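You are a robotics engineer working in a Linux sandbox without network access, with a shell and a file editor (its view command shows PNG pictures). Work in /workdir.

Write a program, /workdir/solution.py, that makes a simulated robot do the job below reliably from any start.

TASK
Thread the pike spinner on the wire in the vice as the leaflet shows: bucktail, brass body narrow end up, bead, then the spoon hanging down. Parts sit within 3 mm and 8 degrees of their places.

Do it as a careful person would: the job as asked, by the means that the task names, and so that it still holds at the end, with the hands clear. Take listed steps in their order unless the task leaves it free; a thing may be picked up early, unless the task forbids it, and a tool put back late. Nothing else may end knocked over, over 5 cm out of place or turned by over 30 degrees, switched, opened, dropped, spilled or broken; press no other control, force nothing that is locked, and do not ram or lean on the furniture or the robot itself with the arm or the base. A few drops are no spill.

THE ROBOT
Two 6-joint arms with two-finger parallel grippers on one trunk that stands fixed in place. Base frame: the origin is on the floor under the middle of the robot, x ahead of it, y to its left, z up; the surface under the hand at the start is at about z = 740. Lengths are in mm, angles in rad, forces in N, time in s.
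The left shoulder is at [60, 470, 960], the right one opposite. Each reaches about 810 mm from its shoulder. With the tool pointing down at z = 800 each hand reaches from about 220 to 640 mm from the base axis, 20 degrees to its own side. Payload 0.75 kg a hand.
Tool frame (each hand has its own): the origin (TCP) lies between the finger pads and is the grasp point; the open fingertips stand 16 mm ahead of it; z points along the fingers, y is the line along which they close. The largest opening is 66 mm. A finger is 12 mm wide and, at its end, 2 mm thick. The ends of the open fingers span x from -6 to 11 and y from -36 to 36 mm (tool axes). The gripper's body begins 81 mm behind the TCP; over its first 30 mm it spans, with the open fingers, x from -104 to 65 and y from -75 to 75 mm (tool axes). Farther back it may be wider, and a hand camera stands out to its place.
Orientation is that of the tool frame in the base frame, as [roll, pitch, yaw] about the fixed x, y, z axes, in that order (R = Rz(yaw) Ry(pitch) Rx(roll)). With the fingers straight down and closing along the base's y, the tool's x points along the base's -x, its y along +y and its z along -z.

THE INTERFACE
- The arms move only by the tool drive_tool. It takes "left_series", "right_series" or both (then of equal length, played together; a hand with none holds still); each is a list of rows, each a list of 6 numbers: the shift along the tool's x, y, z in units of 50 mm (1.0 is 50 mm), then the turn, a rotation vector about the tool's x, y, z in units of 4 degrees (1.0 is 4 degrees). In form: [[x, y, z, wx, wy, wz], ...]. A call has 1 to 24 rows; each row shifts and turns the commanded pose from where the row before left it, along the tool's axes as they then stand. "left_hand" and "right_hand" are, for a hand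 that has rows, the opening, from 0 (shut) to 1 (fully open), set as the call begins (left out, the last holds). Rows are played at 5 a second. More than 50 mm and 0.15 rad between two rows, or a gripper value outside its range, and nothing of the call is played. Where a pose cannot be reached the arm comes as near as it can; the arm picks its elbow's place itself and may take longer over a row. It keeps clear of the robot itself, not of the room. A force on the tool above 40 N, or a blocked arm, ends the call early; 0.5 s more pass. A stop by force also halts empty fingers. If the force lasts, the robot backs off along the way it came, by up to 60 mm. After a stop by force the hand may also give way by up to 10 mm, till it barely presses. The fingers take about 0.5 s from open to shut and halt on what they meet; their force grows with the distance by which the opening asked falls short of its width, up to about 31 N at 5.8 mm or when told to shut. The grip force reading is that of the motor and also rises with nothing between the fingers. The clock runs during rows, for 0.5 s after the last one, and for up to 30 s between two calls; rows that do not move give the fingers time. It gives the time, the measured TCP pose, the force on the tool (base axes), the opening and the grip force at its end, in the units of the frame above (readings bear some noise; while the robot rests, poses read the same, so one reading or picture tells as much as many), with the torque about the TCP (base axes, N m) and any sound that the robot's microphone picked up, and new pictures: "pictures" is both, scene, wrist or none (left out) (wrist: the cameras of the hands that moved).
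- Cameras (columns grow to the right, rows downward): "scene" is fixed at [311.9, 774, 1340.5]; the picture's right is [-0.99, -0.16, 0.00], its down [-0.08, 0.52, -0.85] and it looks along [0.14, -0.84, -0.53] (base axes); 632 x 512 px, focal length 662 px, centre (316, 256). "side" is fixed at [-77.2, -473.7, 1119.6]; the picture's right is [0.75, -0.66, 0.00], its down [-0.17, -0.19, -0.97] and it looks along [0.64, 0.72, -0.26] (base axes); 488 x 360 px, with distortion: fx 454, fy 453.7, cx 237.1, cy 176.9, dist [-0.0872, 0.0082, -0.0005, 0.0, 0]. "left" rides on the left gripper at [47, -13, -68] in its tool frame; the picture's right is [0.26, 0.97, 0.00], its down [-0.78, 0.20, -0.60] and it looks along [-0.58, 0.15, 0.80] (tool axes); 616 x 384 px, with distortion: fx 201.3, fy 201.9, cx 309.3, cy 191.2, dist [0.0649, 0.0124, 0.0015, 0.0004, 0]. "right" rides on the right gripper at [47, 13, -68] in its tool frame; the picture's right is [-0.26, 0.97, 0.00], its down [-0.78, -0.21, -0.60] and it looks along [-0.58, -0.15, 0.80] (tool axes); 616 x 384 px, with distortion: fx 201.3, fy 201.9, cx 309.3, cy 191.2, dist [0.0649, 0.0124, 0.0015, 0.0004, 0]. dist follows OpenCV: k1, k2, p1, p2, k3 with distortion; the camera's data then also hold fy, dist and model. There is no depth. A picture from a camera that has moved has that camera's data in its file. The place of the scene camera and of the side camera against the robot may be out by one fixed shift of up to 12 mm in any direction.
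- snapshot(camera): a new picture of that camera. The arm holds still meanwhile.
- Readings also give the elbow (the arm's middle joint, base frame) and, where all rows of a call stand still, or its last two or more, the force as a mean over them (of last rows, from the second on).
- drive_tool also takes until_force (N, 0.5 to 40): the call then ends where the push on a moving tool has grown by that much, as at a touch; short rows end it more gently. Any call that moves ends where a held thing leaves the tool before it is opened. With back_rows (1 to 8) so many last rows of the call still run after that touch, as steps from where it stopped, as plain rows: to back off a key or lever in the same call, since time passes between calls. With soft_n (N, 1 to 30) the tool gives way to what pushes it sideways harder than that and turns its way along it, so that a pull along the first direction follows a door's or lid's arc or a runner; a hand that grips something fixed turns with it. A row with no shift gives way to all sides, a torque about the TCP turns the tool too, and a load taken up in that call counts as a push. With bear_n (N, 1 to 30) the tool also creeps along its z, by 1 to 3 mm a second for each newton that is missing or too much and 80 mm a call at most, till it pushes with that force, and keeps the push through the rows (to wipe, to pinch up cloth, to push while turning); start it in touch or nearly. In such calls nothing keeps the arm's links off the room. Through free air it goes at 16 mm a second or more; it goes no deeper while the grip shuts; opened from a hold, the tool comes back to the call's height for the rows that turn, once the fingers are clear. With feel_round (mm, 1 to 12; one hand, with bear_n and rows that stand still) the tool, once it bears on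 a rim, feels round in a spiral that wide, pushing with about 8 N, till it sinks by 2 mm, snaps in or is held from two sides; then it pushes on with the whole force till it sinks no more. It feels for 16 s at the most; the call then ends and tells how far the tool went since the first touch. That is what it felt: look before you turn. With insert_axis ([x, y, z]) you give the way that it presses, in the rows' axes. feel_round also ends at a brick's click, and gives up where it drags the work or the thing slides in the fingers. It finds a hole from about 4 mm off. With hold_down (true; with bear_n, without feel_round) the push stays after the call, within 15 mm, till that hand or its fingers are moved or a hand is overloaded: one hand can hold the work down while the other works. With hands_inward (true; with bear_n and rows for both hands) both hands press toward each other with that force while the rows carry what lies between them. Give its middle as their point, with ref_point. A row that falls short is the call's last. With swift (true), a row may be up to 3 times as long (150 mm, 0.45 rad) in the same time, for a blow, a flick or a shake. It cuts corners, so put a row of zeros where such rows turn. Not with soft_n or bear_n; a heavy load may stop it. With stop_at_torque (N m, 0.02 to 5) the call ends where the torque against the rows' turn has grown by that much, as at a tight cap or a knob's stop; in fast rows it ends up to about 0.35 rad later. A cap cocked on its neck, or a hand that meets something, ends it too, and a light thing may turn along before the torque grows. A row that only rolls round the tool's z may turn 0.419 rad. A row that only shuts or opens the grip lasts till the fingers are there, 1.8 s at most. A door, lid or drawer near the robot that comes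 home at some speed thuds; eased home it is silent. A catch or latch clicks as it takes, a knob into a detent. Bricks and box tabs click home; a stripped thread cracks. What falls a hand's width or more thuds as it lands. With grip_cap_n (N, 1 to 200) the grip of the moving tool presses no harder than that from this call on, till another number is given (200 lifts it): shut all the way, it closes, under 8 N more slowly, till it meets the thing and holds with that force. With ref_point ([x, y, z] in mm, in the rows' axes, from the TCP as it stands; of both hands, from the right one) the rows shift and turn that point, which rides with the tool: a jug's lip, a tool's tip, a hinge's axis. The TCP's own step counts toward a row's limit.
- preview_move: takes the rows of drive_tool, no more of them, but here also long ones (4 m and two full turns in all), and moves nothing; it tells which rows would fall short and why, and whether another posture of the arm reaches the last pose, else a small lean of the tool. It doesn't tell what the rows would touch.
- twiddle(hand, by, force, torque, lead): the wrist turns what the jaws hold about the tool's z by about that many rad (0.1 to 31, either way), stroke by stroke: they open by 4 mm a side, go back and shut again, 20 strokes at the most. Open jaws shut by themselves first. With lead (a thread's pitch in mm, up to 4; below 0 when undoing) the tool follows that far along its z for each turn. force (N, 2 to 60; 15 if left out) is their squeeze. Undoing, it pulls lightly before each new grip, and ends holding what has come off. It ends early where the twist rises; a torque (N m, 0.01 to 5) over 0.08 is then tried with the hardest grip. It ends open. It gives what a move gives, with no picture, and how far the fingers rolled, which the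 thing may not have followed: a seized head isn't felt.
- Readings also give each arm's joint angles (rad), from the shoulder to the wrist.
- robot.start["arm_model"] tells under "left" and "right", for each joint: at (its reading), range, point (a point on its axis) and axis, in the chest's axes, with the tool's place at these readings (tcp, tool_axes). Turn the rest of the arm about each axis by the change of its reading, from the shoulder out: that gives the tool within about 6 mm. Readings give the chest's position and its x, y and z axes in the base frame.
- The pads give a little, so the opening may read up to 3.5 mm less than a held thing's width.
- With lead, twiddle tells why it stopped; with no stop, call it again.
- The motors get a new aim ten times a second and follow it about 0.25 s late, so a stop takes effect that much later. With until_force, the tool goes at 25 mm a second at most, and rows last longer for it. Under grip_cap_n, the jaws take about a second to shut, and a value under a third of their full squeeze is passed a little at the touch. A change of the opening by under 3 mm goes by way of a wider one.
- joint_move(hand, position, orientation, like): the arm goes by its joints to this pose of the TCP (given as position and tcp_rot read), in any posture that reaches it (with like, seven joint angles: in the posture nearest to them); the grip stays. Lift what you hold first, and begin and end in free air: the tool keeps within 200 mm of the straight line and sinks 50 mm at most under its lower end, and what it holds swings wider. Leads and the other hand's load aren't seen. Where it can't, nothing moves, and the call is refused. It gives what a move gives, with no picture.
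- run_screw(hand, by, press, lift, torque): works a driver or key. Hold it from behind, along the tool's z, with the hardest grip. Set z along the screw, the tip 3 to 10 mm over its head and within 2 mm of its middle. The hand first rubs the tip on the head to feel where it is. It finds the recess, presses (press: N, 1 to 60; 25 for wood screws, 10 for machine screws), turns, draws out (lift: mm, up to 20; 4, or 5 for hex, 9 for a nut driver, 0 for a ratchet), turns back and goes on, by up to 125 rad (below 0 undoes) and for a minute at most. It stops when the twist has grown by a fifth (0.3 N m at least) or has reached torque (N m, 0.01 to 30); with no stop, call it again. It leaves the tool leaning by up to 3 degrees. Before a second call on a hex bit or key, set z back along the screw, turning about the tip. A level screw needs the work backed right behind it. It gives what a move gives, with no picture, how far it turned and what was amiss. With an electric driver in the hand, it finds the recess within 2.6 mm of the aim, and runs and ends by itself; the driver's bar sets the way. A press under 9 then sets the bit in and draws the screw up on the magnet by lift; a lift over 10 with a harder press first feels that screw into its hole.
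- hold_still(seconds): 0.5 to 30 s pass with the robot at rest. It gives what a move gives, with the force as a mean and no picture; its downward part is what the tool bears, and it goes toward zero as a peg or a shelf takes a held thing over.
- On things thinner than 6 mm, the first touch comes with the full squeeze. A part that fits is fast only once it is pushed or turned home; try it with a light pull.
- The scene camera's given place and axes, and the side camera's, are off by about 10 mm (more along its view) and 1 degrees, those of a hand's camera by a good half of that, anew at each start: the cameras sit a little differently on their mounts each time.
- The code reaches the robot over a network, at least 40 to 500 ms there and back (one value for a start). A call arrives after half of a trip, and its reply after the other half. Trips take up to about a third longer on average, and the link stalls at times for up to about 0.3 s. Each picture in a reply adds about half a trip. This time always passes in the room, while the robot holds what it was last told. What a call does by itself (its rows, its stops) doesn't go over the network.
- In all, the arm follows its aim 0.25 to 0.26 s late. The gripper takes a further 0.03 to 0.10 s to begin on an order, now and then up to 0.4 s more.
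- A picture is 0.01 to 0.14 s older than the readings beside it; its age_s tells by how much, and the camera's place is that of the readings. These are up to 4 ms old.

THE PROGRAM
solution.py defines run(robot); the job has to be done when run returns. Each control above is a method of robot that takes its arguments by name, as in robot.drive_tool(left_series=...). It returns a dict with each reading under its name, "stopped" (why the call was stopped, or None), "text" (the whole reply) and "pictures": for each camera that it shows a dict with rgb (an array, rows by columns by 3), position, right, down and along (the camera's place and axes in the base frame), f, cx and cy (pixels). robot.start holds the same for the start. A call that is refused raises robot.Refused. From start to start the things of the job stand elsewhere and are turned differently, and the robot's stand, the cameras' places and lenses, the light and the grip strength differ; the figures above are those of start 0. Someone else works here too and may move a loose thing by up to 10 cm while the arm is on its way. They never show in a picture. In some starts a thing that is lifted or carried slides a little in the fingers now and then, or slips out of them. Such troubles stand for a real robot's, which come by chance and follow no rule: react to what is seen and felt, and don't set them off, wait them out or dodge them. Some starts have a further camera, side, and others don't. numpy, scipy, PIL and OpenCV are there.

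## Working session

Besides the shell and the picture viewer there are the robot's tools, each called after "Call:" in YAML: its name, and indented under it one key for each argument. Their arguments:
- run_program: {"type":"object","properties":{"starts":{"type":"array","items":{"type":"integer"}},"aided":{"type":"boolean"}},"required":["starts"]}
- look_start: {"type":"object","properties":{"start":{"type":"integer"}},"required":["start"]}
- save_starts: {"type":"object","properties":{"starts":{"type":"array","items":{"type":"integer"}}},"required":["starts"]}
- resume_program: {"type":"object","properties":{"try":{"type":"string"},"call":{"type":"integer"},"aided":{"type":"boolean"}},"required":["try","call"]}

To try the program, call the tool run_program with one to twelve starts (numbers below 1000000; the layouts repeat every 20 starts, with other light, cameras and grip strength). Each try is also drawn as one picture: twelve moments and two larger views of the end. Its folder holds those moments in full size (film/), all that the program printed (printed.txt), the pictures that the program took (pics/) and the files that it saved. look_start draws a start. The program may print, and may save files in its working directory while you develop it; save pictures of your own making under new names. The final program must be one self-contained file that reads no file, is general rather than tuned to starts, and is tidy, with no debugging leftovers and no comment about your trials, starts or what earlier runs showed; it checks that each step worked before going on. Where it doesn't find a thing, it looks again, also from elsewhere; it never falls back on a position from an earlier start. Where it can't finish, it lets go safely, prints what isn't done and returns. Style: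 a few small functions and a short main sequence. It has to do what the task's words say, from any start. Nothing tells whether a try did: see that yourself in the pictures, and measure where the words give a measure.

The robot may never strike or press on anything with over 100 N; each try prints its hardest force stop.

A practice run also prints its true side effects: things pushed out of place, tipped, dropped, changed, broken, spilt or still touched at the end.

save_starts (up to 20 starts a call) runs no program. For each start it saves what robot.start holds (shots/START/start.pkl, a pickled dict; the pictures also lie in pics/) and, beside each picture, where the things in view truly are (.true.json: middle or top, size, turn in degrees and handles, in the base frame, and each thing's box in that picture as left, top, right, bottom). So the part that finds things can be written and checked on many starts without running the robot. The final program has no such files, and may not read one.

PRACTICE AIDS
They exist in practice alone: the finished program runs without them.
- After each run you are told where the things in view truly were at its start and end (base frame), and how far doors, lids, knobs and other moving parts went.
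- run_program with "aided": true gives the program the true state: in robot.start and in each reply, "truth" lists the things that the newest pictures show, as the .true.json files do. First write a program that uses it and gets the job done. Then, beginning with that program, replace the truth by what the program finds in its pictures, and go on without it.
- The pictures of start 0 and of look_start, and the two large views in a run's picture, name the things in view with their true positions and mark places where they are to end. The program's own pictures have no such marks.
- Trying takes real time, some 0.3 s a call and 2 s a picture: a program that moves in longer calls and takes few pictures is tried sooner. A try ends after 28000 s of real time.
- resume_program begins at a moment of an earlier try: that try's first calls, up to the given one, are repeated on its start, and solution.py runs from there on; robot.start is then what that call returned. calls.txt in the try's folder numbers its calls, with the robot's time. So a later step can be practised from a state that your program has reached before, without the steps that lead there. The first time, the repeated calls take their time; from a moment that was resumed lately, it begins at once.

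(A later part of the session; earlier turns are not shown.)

```bash
cd /workdir; for s in 0 13 16 19; do echo == $s; grep -v checkpoint runs/024_start$s/log.txt | cut -c1-150; done
```

```text
== 0
bucktail left 0.8435960591133004 [-139.63   21.    759.88] [-165.    0.  165.] hold [-0.71  0.    2.2 ] [-0.56  0.   -0.83]
  width 20.1 hold [-2.2  -0.53  2.39]
    sight 76 tip [  0.05   0.45 947.47] mouth [ 2.23  0.2  12.95] hold [-0.66 -0.03  1.78] true [  1.   1. 979.]
    sight 79 tip [ -0.     0.47 947.48] mouth [ 0.11 -0.33  9.68] hold [-0.88  0.13  2.1 ] true [  0.  -1. 975.]
    sight 85 tip [ -0.05   0.53 948.97] mouth [ -0.57   0.07 -16.61] hold [-0.52 -0.05  1.56] true [  0.   0. 950.]
  lowered [ -0.18   0.23 831.31] [ -1.   0. 836.] [1.0, -0.1, 1.8]
  released [ -1.   0. 832.] [  0.   0. 846.]
moved 0.2916666666666667
body right 0.8916666666666666 [-36.24 -76.32 762.94] [-107.    0.  107.] hold [0.97 0.   7.22] [-0.72  0.   -0.69]
  width 13.5 hold [0.29 0.27 7.74]
    sight 143 tip [ -0.71  -0.99 940.01] mouth [-0.87 -1.59 18.86] hold [2.98 0.28 5.25] true [ -1.  -1. 974.]
    sight 146 tip [ -0.86  -1.69 939.  ] mouth [ 0.35  0.1  11.01] hold [3.43 0.07 5.36] true [ -1.   0. 967.]
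    sight 156 tip [ -1.06  -2.2  940.52] mouth [  1.09  -0.51 -18.12] hold [ 3.55 -0.13  5.54] true [  0.   0. 938.]
  lowered [  0.73  -0.19 864.9 ] [  0.   0. 866.] [2.4, 2.0, 2.7]
  released [  0.   0. 866.] [  0.   0. 846.]
bead left 0.9166666666666666 [ 49.35 158.86 758.02] [ 100.    0. -100.] hold [ 3.91 -0.   10.  ] [-0.79  0.   -0.62]
  width 14.1 hold [ 4.17  0.02 10.57]
    sight 202 tip [ -0.23   0.18 947.49] mouth [ 1.26 -1.2  10.42] hold [ 4.67  0.06 10.86] true [  1.  -2. 963.]
    sight 205 tip [ -0.08   0.12 947.98] mouth [ 0.39 -0.12 11.55] hold [ 4.82  0.06 10.64] true [  0.   0. 965.]
    sight 211 tip [ -0.35   0.62 948.44] mouth [  0.96   0.1  -18.35] hold [ 4.91  0.01 10.55] true [  0.   0. 935.]
  lowered [  0.26   0.22 885.5 ] [  0.   0. 890.] [2.0, -0.8, 2.0]
  released [  0.   0. 887.] [  0.   0. 846.]
spoon right 0.8921078921078921 [-62.12 -61.07 757.92] [ 13. 107.  13.] hold [ 4.7   0.   10.44] [-0.93  0.    0.37]
  width 8.4 hold [ 5.14  0.56 10.45]
    sight 260 tip [  9.73  -2.17 940.  ] mouth [-6.38  0.53 22.48] hold [ 4.15 -0.79 11.79] true [  7.   4. 954.]
spoon TROUBLE the wire is not to be seen from the side
== 13
bucktail right 0.9186327888687235 [-55.51 -71.39 770.05] [ 82.   0. -82.] hold [-1.3  -0.    2.64] [-0.64  0.   -0.77]
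  width 20.2 hold [-1.08 -0.49  2.81]
    sight 73 tip [  0.12  -0.23 939.02] mouth [ 0.32 -1.29 20.  ] hold [-0.86  0.06  1.07] true [ -1.  -2. 979.]
    sight 76 tip [  0.22   0.06 939.  ] mouth [ 1.85  2.64 10.53] hold [-3.12  0.24  2.89] true [  1.   2. 970.]
    sight 82 tip [ -0.21  -0.12 940.52] mouth [ -0.07  -0.19 -18.93] hold [-2.53  0.47  2.49] true [  0.  -1. 941.]
  lowered [ -0.19   0.29 833.2 ] [  0.  -1. 832.] [-0.9, 0.1, 5.2]
  released [  0.  -1. 832.] [  0.   0. 846.]
body left 0.8166666666666665 [-28.47 216.93 754.14] [ 152.    0. -152.] hold [0.76 0.   7.54] [-0.79  0.   -0.62]
  width 13.4 hold [-0.58 -2.56 10.3 ]
    sight 133 tip [ -2.3    1.27 944.97] mouth [-0.41 -3.6  18.37] hold [0.56 0.08 8.42] true [ -1.  -4. 975.]
    sight 136 tip [ -2.25   0.52 945.49] mouth [0.38 0.86 7.52] hold [0.4  0.13 8.71] true [  0.   0. 964.]
    sight 142 tip [ -2.42   1.12 944.98] mouth [  0.01   0.75 -16.11] hold [ 0.72 -0.05  8.25] true [  0.   0. 940.]
  lowered [  0.5   -0.74 865.4 ] [  0.   0. 866.] [1.4, -0.9, 4.8]
  released [  0.   0. 866.] [  0.   0. 846.]
bead left 0.8583333333333334 [-119.56   21.96  748.61] [-60.   0.  60.] hold [ 4.26 -0.   11.  ] [-0.79  0.   -0.62]
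  width 14.0 hold [ 3.68  1.15 12.96]
    sight 190 tip [ -2.08   0.94 945.48] mouth [ 0.75 -2.19 12.6 ] hold [ 6.39  0.09 13.84] true [  1.  -3. 962.]
    sight 193 tip [ -1.79   0.86 945.49] mouth [-0.64  1.09 10.21] hold [ 6.63  0.07 13.46] true [ -1.   1. 960.]
    sight 201 tip [ -1.52   0.72 944.99] mouth [ 0.45  0.2  10.81] hold [ 6.45  0.13 13.77] true [  0.   0. 960.]
    sight 209 tip [ -1.74   0.54 944.99] mouth [-0.16  0.19  9.95] hold [ 6.45  0.08 13.75] true [  0.   0. 959.]
    sight 216 tip [ -1.54   0.52 944.49] mouth [ 0.63  0.58 10.66] hold [ 6.4   0.14 13.83] true [  0.   0. 959.]
    sight 225 tip [ -1.97   0.74 944.99] mouth [ 0.6  -0.16  9.62] hold [ 6.49  0.12 13.69] true [  0.  -1. 959.]
    sight 233 tip [ -1.6    0.12 944.99] mouth [ 0.63  0.99 10.26] hold [ 6.42  0.1  13.77] true [  1.   0. 960.]
    sight 242 tip [ -1.86   0.19 944.99] mouth [ 1.13 -0.19 10.53] hold [ 6.4   0.09 13.84] true [  1.  -1. 960.]
    sight 249 tip [ -1.57   0.28 944.99] mouth [-1.25 -0.17 10.63] hold [ 6.48  0.09 13.72] true [ -1.  -1. 960.]
bead TROUBLE the bead does not go on the wire
== 16
bucktail left 0.8549632464613328 [-62.82 260.62 750.74] [88. 93. -9.] hold [-3.8   0.    7.76] [-1.    0.   -0.03]
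  width 20.5 hold [-3.56 -0.6   7.7 ]
    sight 76 tip [  1.5    1.26 939.51] mouth [ 1.38 -0.19 22.71] hold [-3.83  0.08  6.46] true [  1.   1. 985.]
    sight 79 tip [  1.86   1.07 939.5 ] mouth [ 0.02 -0.34  8.69] hold [-3.93  0.09  6.83] true [  0.   0. 971.]
    sight 85 tip [  2.62   0.18 941.01] mouth [  0.94  -0.59 -15.7 ] hold [-4.34  0.23  7.93] true [  1.  -1. 947.]
  lowered [  0.49  -0.71 831.94] [  1.  -1. 834.] [-5.0, 3.9, 2.7]
  released [  1.  -1. 832.] [  0.   0. 846.]
body left 0.8666666666666667 [  6.95 116.02 763.8 ] [-150.    0.  150.] hold [ 1.21 -0.    6.94] [-0.64  0.   -0.77]
  width 13.6 hold [ 1.29 -0.8   7.35]
    sight 133 tip [  2.23   0.41 942.5 ] mouth [-0.8   3.66 16.63] hold [2.37 0.18 6.15] true [ -1.   3. 973.]
    sight 136 tip [  2.09   0.44 943.  ] mouth [-1.11 -0.67 10.18] hold [2.4  0.1  6.17] true [ -1.  -1. 967.]
    sight 144 tip [  2.03   0.42 942.99] mouth [  0.02   1.09 -14.1 ] hold [2.59 0.04 5.93] true [  0.   1. 943.]
  lowered [  0.23   0.24 865.23] [  0.   1. 866.] [1.5, -0.1, 1.4]
  released [  0.   0. 866.] [  0.   0. 846.]
bead right 0.8083333333333332 [  18.61 -218.67  748.31] [-148.    0.  148.] hold [ 4.62  0.   12.  ] [-0.79  0.   -0.62]
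  width 14.1 hold [ 1.01  4.52 14.73]
    sight 195 tip [  1.28  -0.68 942.5 ] mouth [-1.31 -1.18 17.5 ] hold [ 1.8   0.   13.83] true [ -1.  -1. 967.]
    sight 198 tip [  1.55  -0.39 943.5 ] mouth [ 1.65  0.93 15.82] hold [ 1.7  -0.   14.03] true [  2.   1. 966.]
    sight 204 tip [  1.3   -0.7  943.48] mouth [  0.2   -0.71 -18.03] hold [ 1.87 -0.01 13.73] true [  0.  -1. 932.]
  lowered [  0.11  -0.44 886.7 ] [  0.  -1. 888.] [0.9, 1.1, 0.9]
  released [  0.  -1. 887.] [  0.   0. 846.]
spoon right 0.8562741846323935 [-100.61 -128.55  758.34] [ 68.  57. 136.] hold [ 4.06  0.   12.04] [-0.72  0.   -0.69]
  width 8.6 hold [ 4.35 -0.81 12.32]
    sight 252 tip [  2.12  -0.54 943.  ] mouth [-2.82 -2.77 16.54] hold [ 4.1  -0.09 13.03] true [ -8.  -5. 946.]
    sight 255 tip [  2.28  -0.48 943.  ] mouth [-0.42 -1.37  9.56] hold [ 4.2  -0.08 13.05] true [ -6.  -4. 939.]
    sight 261 tip [  1.46  -0.79 943.49] mouth [  0.9    0.32 -17.07] hold [ 4.06 -0.09 13.18] true [ -6.  -2. 912.]
  lowered [ -0.58  -0.27 899.11] [ -7.  -3. 880.] [2.1, 1.1, 2.2]
  released [ -5.  -2. 880.] [  0.   0. 846.]
== 19
bucktail left 0.9195402298850576 [-104.7     3.15  769.64] [ 175.    0. -175.] hold [-2.74 -0.    4.29] [-0.85  0.   -0.53]
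  width 20.1 hold [-3.23 -0.33  4.27]
    sight 74 tip [  0.75  -0.49 943.  ] mouth [ 1.45  2.5  17.95] hold [-2.02 -0.07  1.94] true [  1.   2. 980.]
    sight 77 tip [  0.82  -0.59 943.5 ] mouth [0.45 1.7  9.17] hold [-2.04 -0.05  1.98] true [  0.   1. 972.]
    sight 83 tip [  0.87  -0.29 942.99] mouth [ -0.17   0.61 -15.82] hold [-2.1   0.06  2.11] true [ -1.   1. 946.]
  lowered [ -0.01   0.04 831.88] [  0.   1. 832.] [-3.5, 1.1, 1.8]
  released [  1.   1. 832.] [  0.   0. 846.]
body left 0.8583333333333334 [ -67.74 -208.38  763.82] [-159.    0.  159.] hold [0.05 0.   5.54] [-0.79  0.   -0.62]
  width 13.1 hold [0.31 0.37 5.15]
    sight 133 tip [  1.05  -0.99 942.  ] mouth [ 0.61  1.92 17.41] hold [ 0.98 -0.13  4.68] true [  0.   2. 972.]
    sight 136 tip [  0.96  -0.43 942.5 ] mouth [1.03 1.72 7.87] hold [1.23 0.03 4.55] true [  0.   1. 963.]
    sight 144 tip [  0.7    0.04 942.49] mouth [ -0.58  -0.44 -17.02] hold [ 1.23 -0.12  4.39] true [ -1.   1. 938.]
  lowered [  0.15  -0.55 866.64] [ -1.   0. 866.] [1.1, -1.8, 2.9]
  released [ -1.   1. 866.] [  0.   0. 846.]
bead left 0.9249999999999999 [ 73.12 168.02 757.08] [-49.   0.  49.] hold [ 4.26  0.   11.  ] [-0.79  0.   -0.62]
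  width 14.2 hold [ 4.15 -0.95 10.99]
    sight 188 tip [  0.48   0.28 943.  ] mouth [-1.64  2.85 12.2 ] hold [4.96 0.01 9.67] true [ -2.   3. 961.]
    sight 191 tip [  0.59   0.26 942.5 ] mouth [ 0.82  0.63 10.53] hold [ 4.85 -0.01  9.86] true [  0.   1. 959.]
    sight 199 tip [  0.41   0.72 942.99] mouth [  0.4    1.46 -16.62] hold [ 6.   -0.03  8.15] true [  0.   0. 932.]
  lowered [  0.72  -0.53 887.57] [  1.  -1. 887.] [-0.7, 2.1, 5.1]
  released [  0.   1. 887.] [  0.   0. 846.]
spoon left 0.8539961013645224 [-137.02 -154.27  747.62] [  96.   63. -162.] hold [ 4.21  0.   10.92] [-0.79  0.   -0.62]
  width 8.5 hold [ 3.82  0.33 11.52]
    sight 245 tip [  1.19  -0.21 941.51] mouth [ 1.1   0.86 16.73] hold [ 5.07 -0.02 11.51] true [ -1.   9. 945.]
    sight 248 tip [  1.07  -0.03 942.98] mouth [0.96 0.06 8.68] hold [ 5.1  -0.47 11.29] true [ -1.   7. 937.]
    sight 254 tip [  0.91   0.22 943.  ] mouth [  0.16   0.19 -16.75] hold [ 5.3  -0.13 11.24] true [ -2.   7. 912.]
  lowered [  0.48  -0.29 900.47] [ -2.   8. 881.] [1.4, -0.8, 2.6]
  released [ -2.   4. 880.] [  0.   0. 846.]
```

```bash
cd /workdir && ls && wc -l src/* && cat build.sh && cat src/a_base.py src/b_view.py
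```

```text
build.sh
dev
pics
runs
shots
solution.py
src
start0
v
   97 src/a_base.py
  111 src/b_view.py
  129 src/c_arm.py
  140 src/d_room.py
  151 src/e_cal.py
  149 src/f_part.py
   71 src/g_find.py
  132 src/h_plan.py
   66 src/i_pick.py
   70 src/j_wire.py
  108 src/k_thread.py
 1224 total
#!/bin/bash
# usage: build.sh [exp.py]  -> dev/sol.py (library); solution.py = wrapper running the experiment, or the plain program
cd /workdir; cat src/[a-z]_*.py > dev/sol.py
if [ -z "$1" ]; then cp dev/sol.py solution.py; else
printf 'import sys\nsys.path.insert(0,"/workdir/dev")\n' > solution.py; cat "$1" >> solution.py; fi
"""Thread the pike spinner on the wire in the vice: bucktail, brass body, bead, spoon.

Places are in mm in the board's frame: the origin lies under the vice, x points away from the robot
and z is the base frame's. Poses are 4 x 4 matrices; a part's z runs along its bore, towards its top.
"""
from contextlib import suppress
from copy import copy
from functools import cached_property
from itertools import product

import cv2
import numpy as np
from scipy.ndimage import gaussian_filter1d
from scipy.optimize import least_squares
from scipy.spatial import ConvexHull
from scipy.spatial.transform import Rotation

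TABLE, BOARD, WIRE_TOP = 740.0, 750.0, 942.0
BOARD_HALF = np.array([110.0, 210.0])
LEAFLET_HALF, LEAFLET_LENGTH, LEAFLET_LEAN = 210.0, 303.0, np.radians(30)
POST, PINS = (-45, -150), [(20, 155), (-45, 95), (20, -100)]
UP = np.array([0.0, 0.0, 1.0])
OPEN = 66.0


class Trouble(Exception):
    """A step did not work."""


# ---------------------------------------------------------------- geometry

def rot_y(angle):
    c, s = np.cos(angle), np.sin(angle)
    return np.array([[c, 0, s], [0, 1, 0], [-s, 0, c]])


def rot_z(angle):
    c, s = np.cos(angle), np.sin(angle)
    return np.array([[c, -s, 0], [s, c, 0], [0, 0, 1]])


def rot_about(degrees):
    """Rotation matrix of a rotation vector given in degrees."""
    return cv2.Rodrigues(np.radians(np.asarray(degrees, float)))[0]


def frame(place=(0, 0, 0), axes=np.eye(3)):
    pose = np.eye(4)
    pose[:3, :3], pose[:3, 3] = axes, place
    return pose


def inverse(pose):
    return frame(-pose[:3, 3] @ pose[:3, :3], pose[:3, :3].T)


def moved(pose, points):
    return np.asarray(points, float) @ pose[:3, :3].T + pose[:3, 3]


def nudged(pose, shift, turn=(0, 0, 0)):
    """The pose shifted and turned (degrees) about its own origin, along its parent's axes."""
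    return frame(pose[:3, 3] + shift, rot_about(turn) @ pose[:3, :3])


def pointing(heading, tilt, roll=0):
    """Tool axes for fingers that lean by tilt from straight down towards heading (all degrees)."""
    return rot_z(np.radians(heading)) @ rot_y(np.radians(180 - tilt)) @ rot_z(np.radians(roll))


def unit(vectors):
    return vectors / (np.linalg.norm(vectors, axis=-1, keepdims=True) + 1e-9)


def bearing(vector):
    return np.degrees(np.arctan2(vector[1], vector[0]))


def wrapped(degrees):
    return (degrees + 180) % 360 - 180


def along_sides(corners, step):
    """Points spread along a chain of corners, and the chain's direction at each."""
    points, ways = [], []
    for a, b in zip(np.array(corners[:-1], float), np.array(corners[1:], float)):
        count = max(2, int(np.linalg.norm(b - a) / step))
        points.append(a + (b - a) * np.linspace(0.06, 0.94, count)[:, None])
        ways.append(np.tile(unit(b - a), (count, 1)))
    return np.vstack(points), np.vstack(ways)


def ground(points):
    """Height of the board or the table under the points."""
    return np.where((np.abs(np.asarray(points)[..., :2]) < BOARD_HALF + 1).all(-1), BOARD, TABLE)


# ---------------------------------------------------------------- pictures

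class View:
    """A picture with its lens and its camera's pose."""

    def __init__(self, picture, arm=None):
        self.rgb = cv2.GaussianBlur(picture["rgb"].astype(np.float32), (0, 0), 0.6)
        self.focal = np.array([picture["f"], picture.get("fy", picture["f"])])
        self.centre = np.array([picture["cx"], picture["cy"]])
        self.dist = np.array(picture.get("dist", np.zeros(5)), float)
        self.pose = frame(picture["position"], np.transpose([picture[k] for k in ("right", "down", "along")]))
        self.fingers = []
        if arm:
            self.joints, self.mount = arm.joints, arm.mount
            self.pose = arm.tool() @ arm.mount
            self.fingers = finger_frames(inverse(arm.mount), arm.width)

    def project(self, points):
        """Pixels of points given in the camera's own frame."""
        x, y = np.moveaxis(points[..., :2] / np.maximum(points[..., 2:], 0.1), -1, 0)
        r2 = x * x + y * y
        k1, k2, p1, p2 = self.dist[:4]
        gain = 1 + k1 * r2 + k2 * r2 * r2 + 2 * p1 * y + 2 * p2 * x
        return np.stack([x * gain + p2 * r2, y * gain + p1 * r2], -1) * self.focal + self.centre

    def pixels(self, points):
        return self.project(moved(inverse(self.pose), points))

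    @cached_property
    def light(self):
        return self.rgb.max(2)

    @cached_property
    def warmth(self):
        """High on wood, low on the grey board and on paper, undefined on and next to black things."""
        red, blue = self.rgb[..., 0], self.rgb[..., 2]
        return np.where(cv2.erode(self.light, np.ones((3, 3))) > 35, 100 * (red - blue) / (red + blue + 10), np.nan)

    @cached_property
    def tone(self):
        """Colours on a scale that makes edges in light and in shade alike."""
        return 30 * np.log(self.rgb + 25)


def sample(image, pixels):
    """The image's values at the pixels; undefined outside it."""
    grid = np.clip(pixels, -9, 9999).reshape(-1, pixels.shape[-2], 2).astype(np.float32)
    values = cv2.remap(image, grid, None, cv2.INTER_LINEAR, borderValue=(np.nan,) * 4)
    return values.reshape(pixels.shape[:-1] + image.shape[2:])


def steps_across(image, pixels, normals, reach):
    """Offsets along the normals and how steeply the image rises (or its colour changes) at each."""
    offsets = np.arange(-reach - 3, reach + 3.1, 0.5)
    profile = sample(image, pixels[:, None] + offsets[:, None] * normals[:, None])
    slope = 2 * gaussian_filter1d(profile, 1.4, axis=1, order=1, truncate=3)
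    slope = np.linalg.norm(slope, axis=2) if slope.ndim == 3 else slope
    return offsets[5:-5], np.nan_to_num(slope[:, 5:-5])


def nearest_edges(image, pixels, normals, reach):
    """The clearest edge within reach along each normal, nearer ones preferred, and its strength."""
    offsets, slope = steps_across(image, pixels, normals, reach)
    inner = slope[:, 1:-1]
    peaks = inner * ((inner >= slope[:, :-2]) & (inner > slope[:, 2:]))
    best = (peaks * (1 - 0.6 * (offsets[1:-1] / (reach + 1)) ** 2)).argmax(1)
    rows = np.arange(len(pixels))
    before, top, after = (slope[rows, best + k] for k in range(3))
    offset = offsets[best + 1] + 0.25 * np.clip((before - after) / (before - 2 * top + after - 1e-6), -2, 2)
    return pixels + offset[:, None] * normals, peaks[rows, best]


def drawn_lines(points, ways):
    """An outline of fixed lines; the image rises towards the right of their direction in the picture."""
    def outline(view, pose):
        way = unit(view.project(moved(pose, points + ways)) - view.project(moved(pose, points)))
        return points, np.c_[-way[:, 1], way[:, 0]]
    return outline


def fit_edges(views, image, outline, placed, spread, reaches, least):
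    """Fit a shape to the edges in the views.

    placed(x, view) is the shape's pose in the camera's frame for the unknowns x, which are expected within
    spread of zero. outline(view, pose) gives points on the shape's outline and their normals in the picture.
    Returns x and, for each view, the share of the outline that lies on an edge.
    """
    x = np.zeros(len(spread))
    for reach in reaches:
        sights = []
        for view in views:
            pose = placed(x, view)
            points, normals = outline(view, pose)
            if len(points):
                found, strength = nearest_edges(getattr(view, image), view.project(moved(pose, points)), normals, reach)
                clear = strength > least
                sights.append((view, points[clear], found[clear], normals[clear], len(points)))

        def misses(guess):
            return [((view.project(moved(placed(guess, view), points)) - found) * normals).sum(1)
                    for view, points, found, normals, _ in sights]

        def costs(guess):
            scale = max(0.5, reach / 5)
            off = np.concatenate(misses(guess) + [[]]) / scale
            return np.r_[np.sign(off) * np.sqrt(np.log1p(off * off)), guess / spread]

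        x = least_squares(costs, x, x_scale=spread, max_nfev=10, ftol=1e-3).x
    return x, np.array([(np.abs(off) < 1).sum() / sight[-1] for off, sight in zip(misses(x), sights)] or [0])
```

```bash
cd /workdir && cat src/c_arm.py src/d_room.py
```

```text
# ---------------------------------------------------------------- the arms

UPPER_ARM, FOREARM, HAND, ELBOW_BEND = 305.9, 300.0, 199.8, 0.1974
LOWEST = np.array([-2.9, -1.7, 0.2, -1.7, -1.75, -2.98])
HIGHEST = np.array([2.9, 1.17, 2.95, 1.7, 2.1, 2.98])
NEGLIGIBLE = np.array([0.5, 0.5, 1, 6, 6, 6]) * 1e-3
STILL = [0.0] * 6


class Arm:
    """One arm: its kinematics, the errors of its readings and a drive that makes up for its soft joints."""

    def __init__(self, robot, side):
        self.robot, self.side = robot, side
        self.sign = 1 if side == "right" else -1
        self.shoulder = np.array(robot.start["chest position"]) + [60, -470 * self.sign, 0]
        axes = [[-0.256 * self.sign, 0.9666, 0], [-0.777, -0.2055 * self.sign, -0.5955], [-0.576, -0.1525 * self.sign, 0.803]]
        self.mount = frame([47.5, 12.8 * self.sign, -68.2], Rotation.from_matrix(np.transpose(axes)).as_matrix())
        self.base, self.offsets, self.flange = frame(), np.zeros(6), frame()
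        self.read(robot.start)
        self.aim = self.command(self.joints)

    def chain(self, q):
        """Elbow, wrist and tool pose in the base frame for the joint angles q."""
        waist = rot_z(self.sign * q[0])
        forearm = waist @ rot_y(q[1] + q[2])
        hand = forearm @ rot_z(self.sign * q[3]) @ rot_y(q[4]) @ rot_z(self.sign * q[5])
        elbow = self.shoulder + UPPER_ARM * waist @ rot_y(q[1] + ELBOW_BEND)[:, 2]
        wrist = elbow + FOREARM * forearm[:, 2]
        return elbow, wrist, frame(wrist + HAND * hand[:, 2], hand)

    def unchain(self, pose):
        """Both sets of joint angles for a tool pose in the base frame; none where it is too far."""
        wrist = pose[:3, 3] - HAND * pose[:3, 2] - self.shoulder
        span = np.linalg.norm(wrist)
        if not 100 < span < UPPER_ARM + FOREARM - 0.5:
            return []
        lean, heading = np.arccos(wrist[2] / span), np.arctan2(wrist[1], wrist[0])
        upper = lean - np.arccos((span ** 2 + UPPER_ARM ** 2 - FOREARM ** 2) / (2 * span * UPPER_ARM)) - ELBOW_BEND
        fore = lean + np.arccos((span ** 2 - UPPER_ARM ** 2 + FOREARM ** 2) / (2 * span * FOREARM))
        m = (rot_z(heading) @ rot_y(fore)).T @ pose[:3, :3]
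        return [np.array([self.sign * heading, upper, fore - upper, self.sign * np.arctan2(k * m[1, 2], k * m[0, 2]),
                          k * np.arccos(np.clip(m[2, 2], -1, 1)), self.sign * np.arctan2(k * m[2, 1], -k * m[2, 0])])
                for k in (1, -1)]

    def tool(self, q=None):
        """Where the tool truly is when the joints read q (or as they read now)."""
        return self.base @ self.chain((self.joints if q is None else q) + self.offsets)[2] @ self.flange

    def solve(self, pose, near=None, bend=0.25):
        """Joint readings that put the tool truly at the pose with the wrist bent, or None."""
        options = [q - self.offsets for q in self.unchain(inverse(self.base) @ pose @ inverse(self.flange))]
        if options:
            q = min(options, key=lambda q: abs(q[3]) if near is None else np.abs(q - near).sum())
            slack = 0 if near is None else np.array([0, 0.03, 0.1, 0.3, 0.04, 0.04])
            if (q > LOWEST - slack).all() and (q < HIGHEST + slack).all() and abs(q[4]) > bend:
                return q
        return None

    def command(self, q, way=0):
        """The command that brings the joints to q against the arm's weight and, turning that way, their friction."""
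        elbow, wrist, tool = self.chain(q)
        upper, fore, hand = np.array([elbow - self.shoulder, wrist - elbow, HAND * tool[:3, 2]]) @ rot_z(self.sign * q[0])[:, 0]
        reach = (upper + fore + hand - 450) / 100
        sag = [0, 1.9 + 0.0445 * upper + 0.035 * fore + 0.019 * hand, 0.036 * fore + 0.014 * hand, 0, 0.012 * hand, 0]
        return q + (way * np.array([5, 12.4 + 1.5 * reach, 7.4 + 0.7 * reach, 2.5, 2, 3]) - sag) / 1000

    def read(self, reply):
        self.width = reply[self.side + "_grip_width"]
        self.joints = np.delete(reply[self.side + "_joint angles"], 2)
        axes = Rotation.from_euler("xyz", reply[self.side + "_tcp_rot"]).as_matrix()
        finer = min(self.unchain(frame(reply[self.side + "_position"], axes)) or [self.joints],
                    key=lambda q: np.abs(q - self.joints).sum())
        if np.abs(finer - self.joints).max() < 0.02:
            self.joints = finer
        if reply.get("stopped"):
            self.aim = self.joints
        return reply

    def play(self, rows, **options):
        return self.read(self.robot.drive_tool(**{self.side + "_series": rows}, **options))

    def rows_to(self, aim, pace):
        """Rows that carry the command straight to the joint angles aim, by at most pace mm each."""
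        def steps(count):
            poses = [self.chain(q)[2] for q in np.linspace(self.aim, aim, count + 1)]
            moves = [inverse(a) @ b for a, b in zip(poses, poses[1:])]
            return np.array([np.r_[move[:3, 3], Rotation.from_matrix(move[:3, :3]).as_rotvec()] for move in moves])

        sizes = np.linalg.norm(steps(12).reshape(-1, 2, 3), axis=2) / [pace, 0.135]
        rows = steps(int(max(12 * sizes.max(), np.abs(aim - self.aim).max() / 0.15)) + 1)
        self.aim = aim
        return (rows / np.repeat([50, np.radians(4)], 3)).tolist()

    def run_rows(self, rows):
        for first in range(0, len(rows), 24):
            if self.play(rows[first:first + 24]).get("stopped"):
                raise Trouble(f"the {self.side} hand met something")

    def swing(self, stops):
        """A free move through the given joint angles; the joint move at its end makes the command known exactly."""
        self.run_rows([row for q in stops for row in self.rows_to(self.command(q), 42) + [STILL]])
        pose = self.chain(self.aim)[2]
        turn = Rotation.from_matrix(pose[:3, :3]).as_euler("xyz")
        with suppress(self.robot.Refused):
            self.read(self.robot.joint_move(hand=self.side, position=pose[:3, 3].tolist(), orientation=turn.tolist(),
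                                            like=np.insert(self.aim, 2, 0).tolist()))

    def go(self, pose, within=1.0, tries=1, pace=10):
        """Straight moves to a pose nearby, each first taking up the joints' slack; returns how far it is still."""
        goal = self.solve(pose, self.joints, bend=0.08)
        if goal is None:
            raise Trouble(f"the {self.side} hand cannot get there")
        for _ in range(tries):
            way = np.sign(goal - self.joints) * (np.abs(goal - self.joints) > NEGLIGIBLE)
            rows = self.rows_to(self.command(self.joints, way), 30) + self.rows_to(self.command(goal, way), pace)
            self.run_rows(rows + [STILL])
            short = pose[:3, 3] - self.tool()[:3, 3]
            if np.linalg.norm(short) < within:
                break
        return short

    def grip(self, width, **options):
        self.play([STILL] * 5, **{self.side + "_hand": min(width / OPEN, 1)}, **options)

    def look(self):
        return View(self.play([STILL], pictures="wrist")["pictures"][self.side], self)


# ---------------------------------------------------------------- keeping clear

CORNERS = np.array(list(product((-1, 1), repeat=3)))


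def finger_extent(back):
    """Least x, greatest x and thickness of a finger, so far back from its tip."""
    return -1.9 - 0.356 * back, 8.3 + 0.185 * back, 1.5 + 0.474 * back


def hand_boxes(sign, width, stroke):
    """Middles and half sizes of boxes that enclose a hand whose fingers close by stroke, in its tool frame."""
    boxes = [[(32, 12.8 * sign - 18, -115), (63, 12.8 * sign + 18, -58)], [(-35, -75, -150), (35, 75, -81)],
             [(-104, -35, -160), (-35, 35, -81)], [(-45, -45, -230), (45, 45, -150)]]
    slices = (0, 1, 4, 8, 13, 19, 28, 40, 56, 76, 97)
    for (front, back), side in product(zip(slices, slices[1:]), (-1, 1)):
        low, high, thick = finger_extent(min(back, 70))
        boxes.append([(low, side * (width - stroke) / 2, 16 - back), (high, side * (width / 2 + thick), 16 - front)])
    boxes = np.array(boxes)
    return boxes.mean(1), np.abs(boxes[:, 1] - boxes[:, 0]) / 2


def column(x, y, low, high, radius, step=8):
    return [(x, y, z, radius) for z in np.linspace(low, high, int((high - low) / step) + 2)]


class Room:
    """What is known of the things on the table, and how far an arm stays from them."""

    def __init__(self, arms):
        self.arms = arms
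        self.wire = frame([0, 0, WIRE_TOP])
        self.leaflet = frame([125, 0, TABLE])
        self.loose = {}
        self.scene = None
        self.fixed = np.array(column(*POST, BOARD, 814, 8) + [(x, y, BOARD + z, 2.5) for x, y in PINS for z in (3, 7)])
        disc = [(r * np.cos(a), r * np.sin(a), BOARD + 4, 10) for r in (22, 38) for a in np.linspace(0, 2 * np.pi, r * 2 // 3)]
        self.vice = np.array(disc + column(0, 0, 770, 780, 20))
        self.stack = np.array(column(0, 0, 795, 850, 15) + column(0, 0, 860, 900, 11) + column(0, 0, 905, WIRE_TOP, 4))

    def other(self, arm):
        return self.arms[arm is self.arms[0]]

    def behind_leaflet(self, points):
        """How deep the points lie in the leaflet's wedge; negative outside."""
        x, y, z = np.moveaxis(moved(inverse(self.leaflet), points), -1, 0)
        return np.minimum(np.minimum(x * np.cos(LEAFLET_LEAN) - z * np.sin(LEAFLET_LEAN), LEAFLET_HALF - np.abs(y)),
                          LEAFLET_LENGTH * np.cos(LEAFLET_LEAN) - z)

    def obstacles(self, arm, but, alone):
        """Balls (x, y, z, radius) that enclose everything in the arm's way."""
        shift = np.r_[self.wire[:2, 3], 0, 0]
        balls = [self.fixed, self.vice + shift] + [self.stack + shift] * ("stack" not in but)
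        balls += [part.balls() for name, part in self.loose.items() if name not in but]
        if not alone:
            other = self.other(arm)
            hand = [(0, 0, 0), (0, 0, -45), (0, 35, -105), (0, -35, -105), (-65, 0, -115), (40, 0, -85), (0, 0, -180)]
            radii = [12 + 0.4 * other.width, 35 + 0.3 * other.width, 50, 50, 50, 35, 55]
            balls += [np.c_[moved(other.tool(), hand), radii], self.links(other, other.joints)]
        return np.vstack(balls)

    @staticmethod
    def links(arm, q):
        elbow, wrist, _ = arm.chain(q + arm.offsets)
        return np.c_[moved(arm.base, np.linspace(elbow, wrist, 6)), np.full(6, 45)]

    def gauge(self, arm, width, but=(), load=None, alone=False, stroke=0):
        """A function that tells the arm's least distance from all things for given joint angles."""
        middles, halves = hand_boxes(arm.sign, width, stroke)
        if load is not None:
            middles, halves = np.r_[middles, load[:, :3]], np.r_[halves, np.tile(load[:, 3:], 3)]
        corners = (middles[:, None] + CORNERS * halves[:, None]).reshape(-1, 3)
        balls = self.obstacles(arm, but, alone)

        def clearance(q):
            tool, links = arm.tool(q), self.links(arm, q)
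            points = moved(tool, corners)
            outside = np.maximum(np.abs(moved(inverse(tool), balls[:, :3])[:, None] - middles) - halves, 0)
            apart = np.linalg.norm(links[:, None, :3] - balls[:, :3], axis=2) - balls[:, 3] - links[:, 3:]
            return min((points[:, 2] - ground(points)).min(), -self.behind_leaflet(points).max() - 4,
                       (np.sqrt((outside ** 2).sum(2).min(1)) - balls[:, 3]).min(), apart.min(),
                       -self.behind_leaflet(links[:, :3]).max() - 45, links[:, 2].min() - BOARD - 45,
                       moved(inverse(arm.base), points)[:, 0].min() - 170)
        return clearance


def route(start, goal, clearance, margin):
    """Joint angles to pass on a free way from start to goal."""
    ends = [(q, min(margin, clearance(q) - 2)) for q in (start, goal)]

    def free(a, b):
        way = np.linspace(a, b, int(np.abs((b - a) * [2, 2, 1.5, 0.7, 0.7, 0.4]).sum() / 0.05) + 2)
        return all(clearance(q) > min([margin] + [near + 40 * np.abs(q - end).max() for end, near in ends])
                   for q in way[np.argsort(np.abs(np.linspace(-1, 1, len(way))))])

    if free(start, goal):
        return [goal]
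    random = np.random.default_rng(0)
    for scatter in np.linspace(0.05, 0.6, 300):
        lift = np.array([0, -1, 0, 0, 0, 0]) * scatter * random.uniform(0.3, 1.5)
        shares = (random.uniform(0, 1, 1), (0, 1))[random.integers(2)]
        vias = [np.clip(start + share * (goal - start) + lift + random.normal(0, scatter / 2, 6), LOWEST, HIGHEST)
                for share in shares]
        if all(free(a, b) for a, b in zip([start] + vias, vias + [goal])):
            return vias + [goal]
    raise Trouble("there is no free way")


def travel(room, arm, goal, margin=25, load=None):
    """Take the arm to the joint angles goal, round everything."""
    if goal is None:
        raise Trouble(f"the {arm.side} hand cannot get there")
    arm.swing(route(arm.joints, goal, room.gauge(arm, arm.width, load=load), margin))


def park(room, arm):
    """Take the arm up and to its own side."""
    goal = np.array([0.15, -0.25, 1.75, 0, 1.3, 0])
    if np.abs(arm.joints - goal).max() > 0.1:
        travel(room, arm, goal)


def heading_of(arm, point):
    """The direction in which the arm faces the point, in degrees."""
    return bearing(point - moved(arm.base, arm.shoulder))


def viewpoint(room, arm, target, distance, heading, tilt, margin):
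    """Joint angles from which the hand's camera sees the target from about this side, or None."""
    clearance = room.gauge(arm, OPEN)
    changes = product((0, 15, -15, 30, -30, 50, -50), (0, -10, 10, -20, 20, 35), (0, 30, -30, 60, -60), (0, 20, 45))
    for turn, lean, roll, back in sorted(changes, key=lambda c: np.abs(c) @ [1, 1.2, 0.4, 1]):
        sight = pointing(heading + turn, tilt + lean, roll)
        axes = sight @ rot_y(np.radians(15))
        q = arm.solve(frame(target - (distance + back) * sight[:, 2] - axes @ arm.mount[:3, 3], axes), bend=0.15)
        if q is not None and clearance(q) > margin:
            return q
    return None
```

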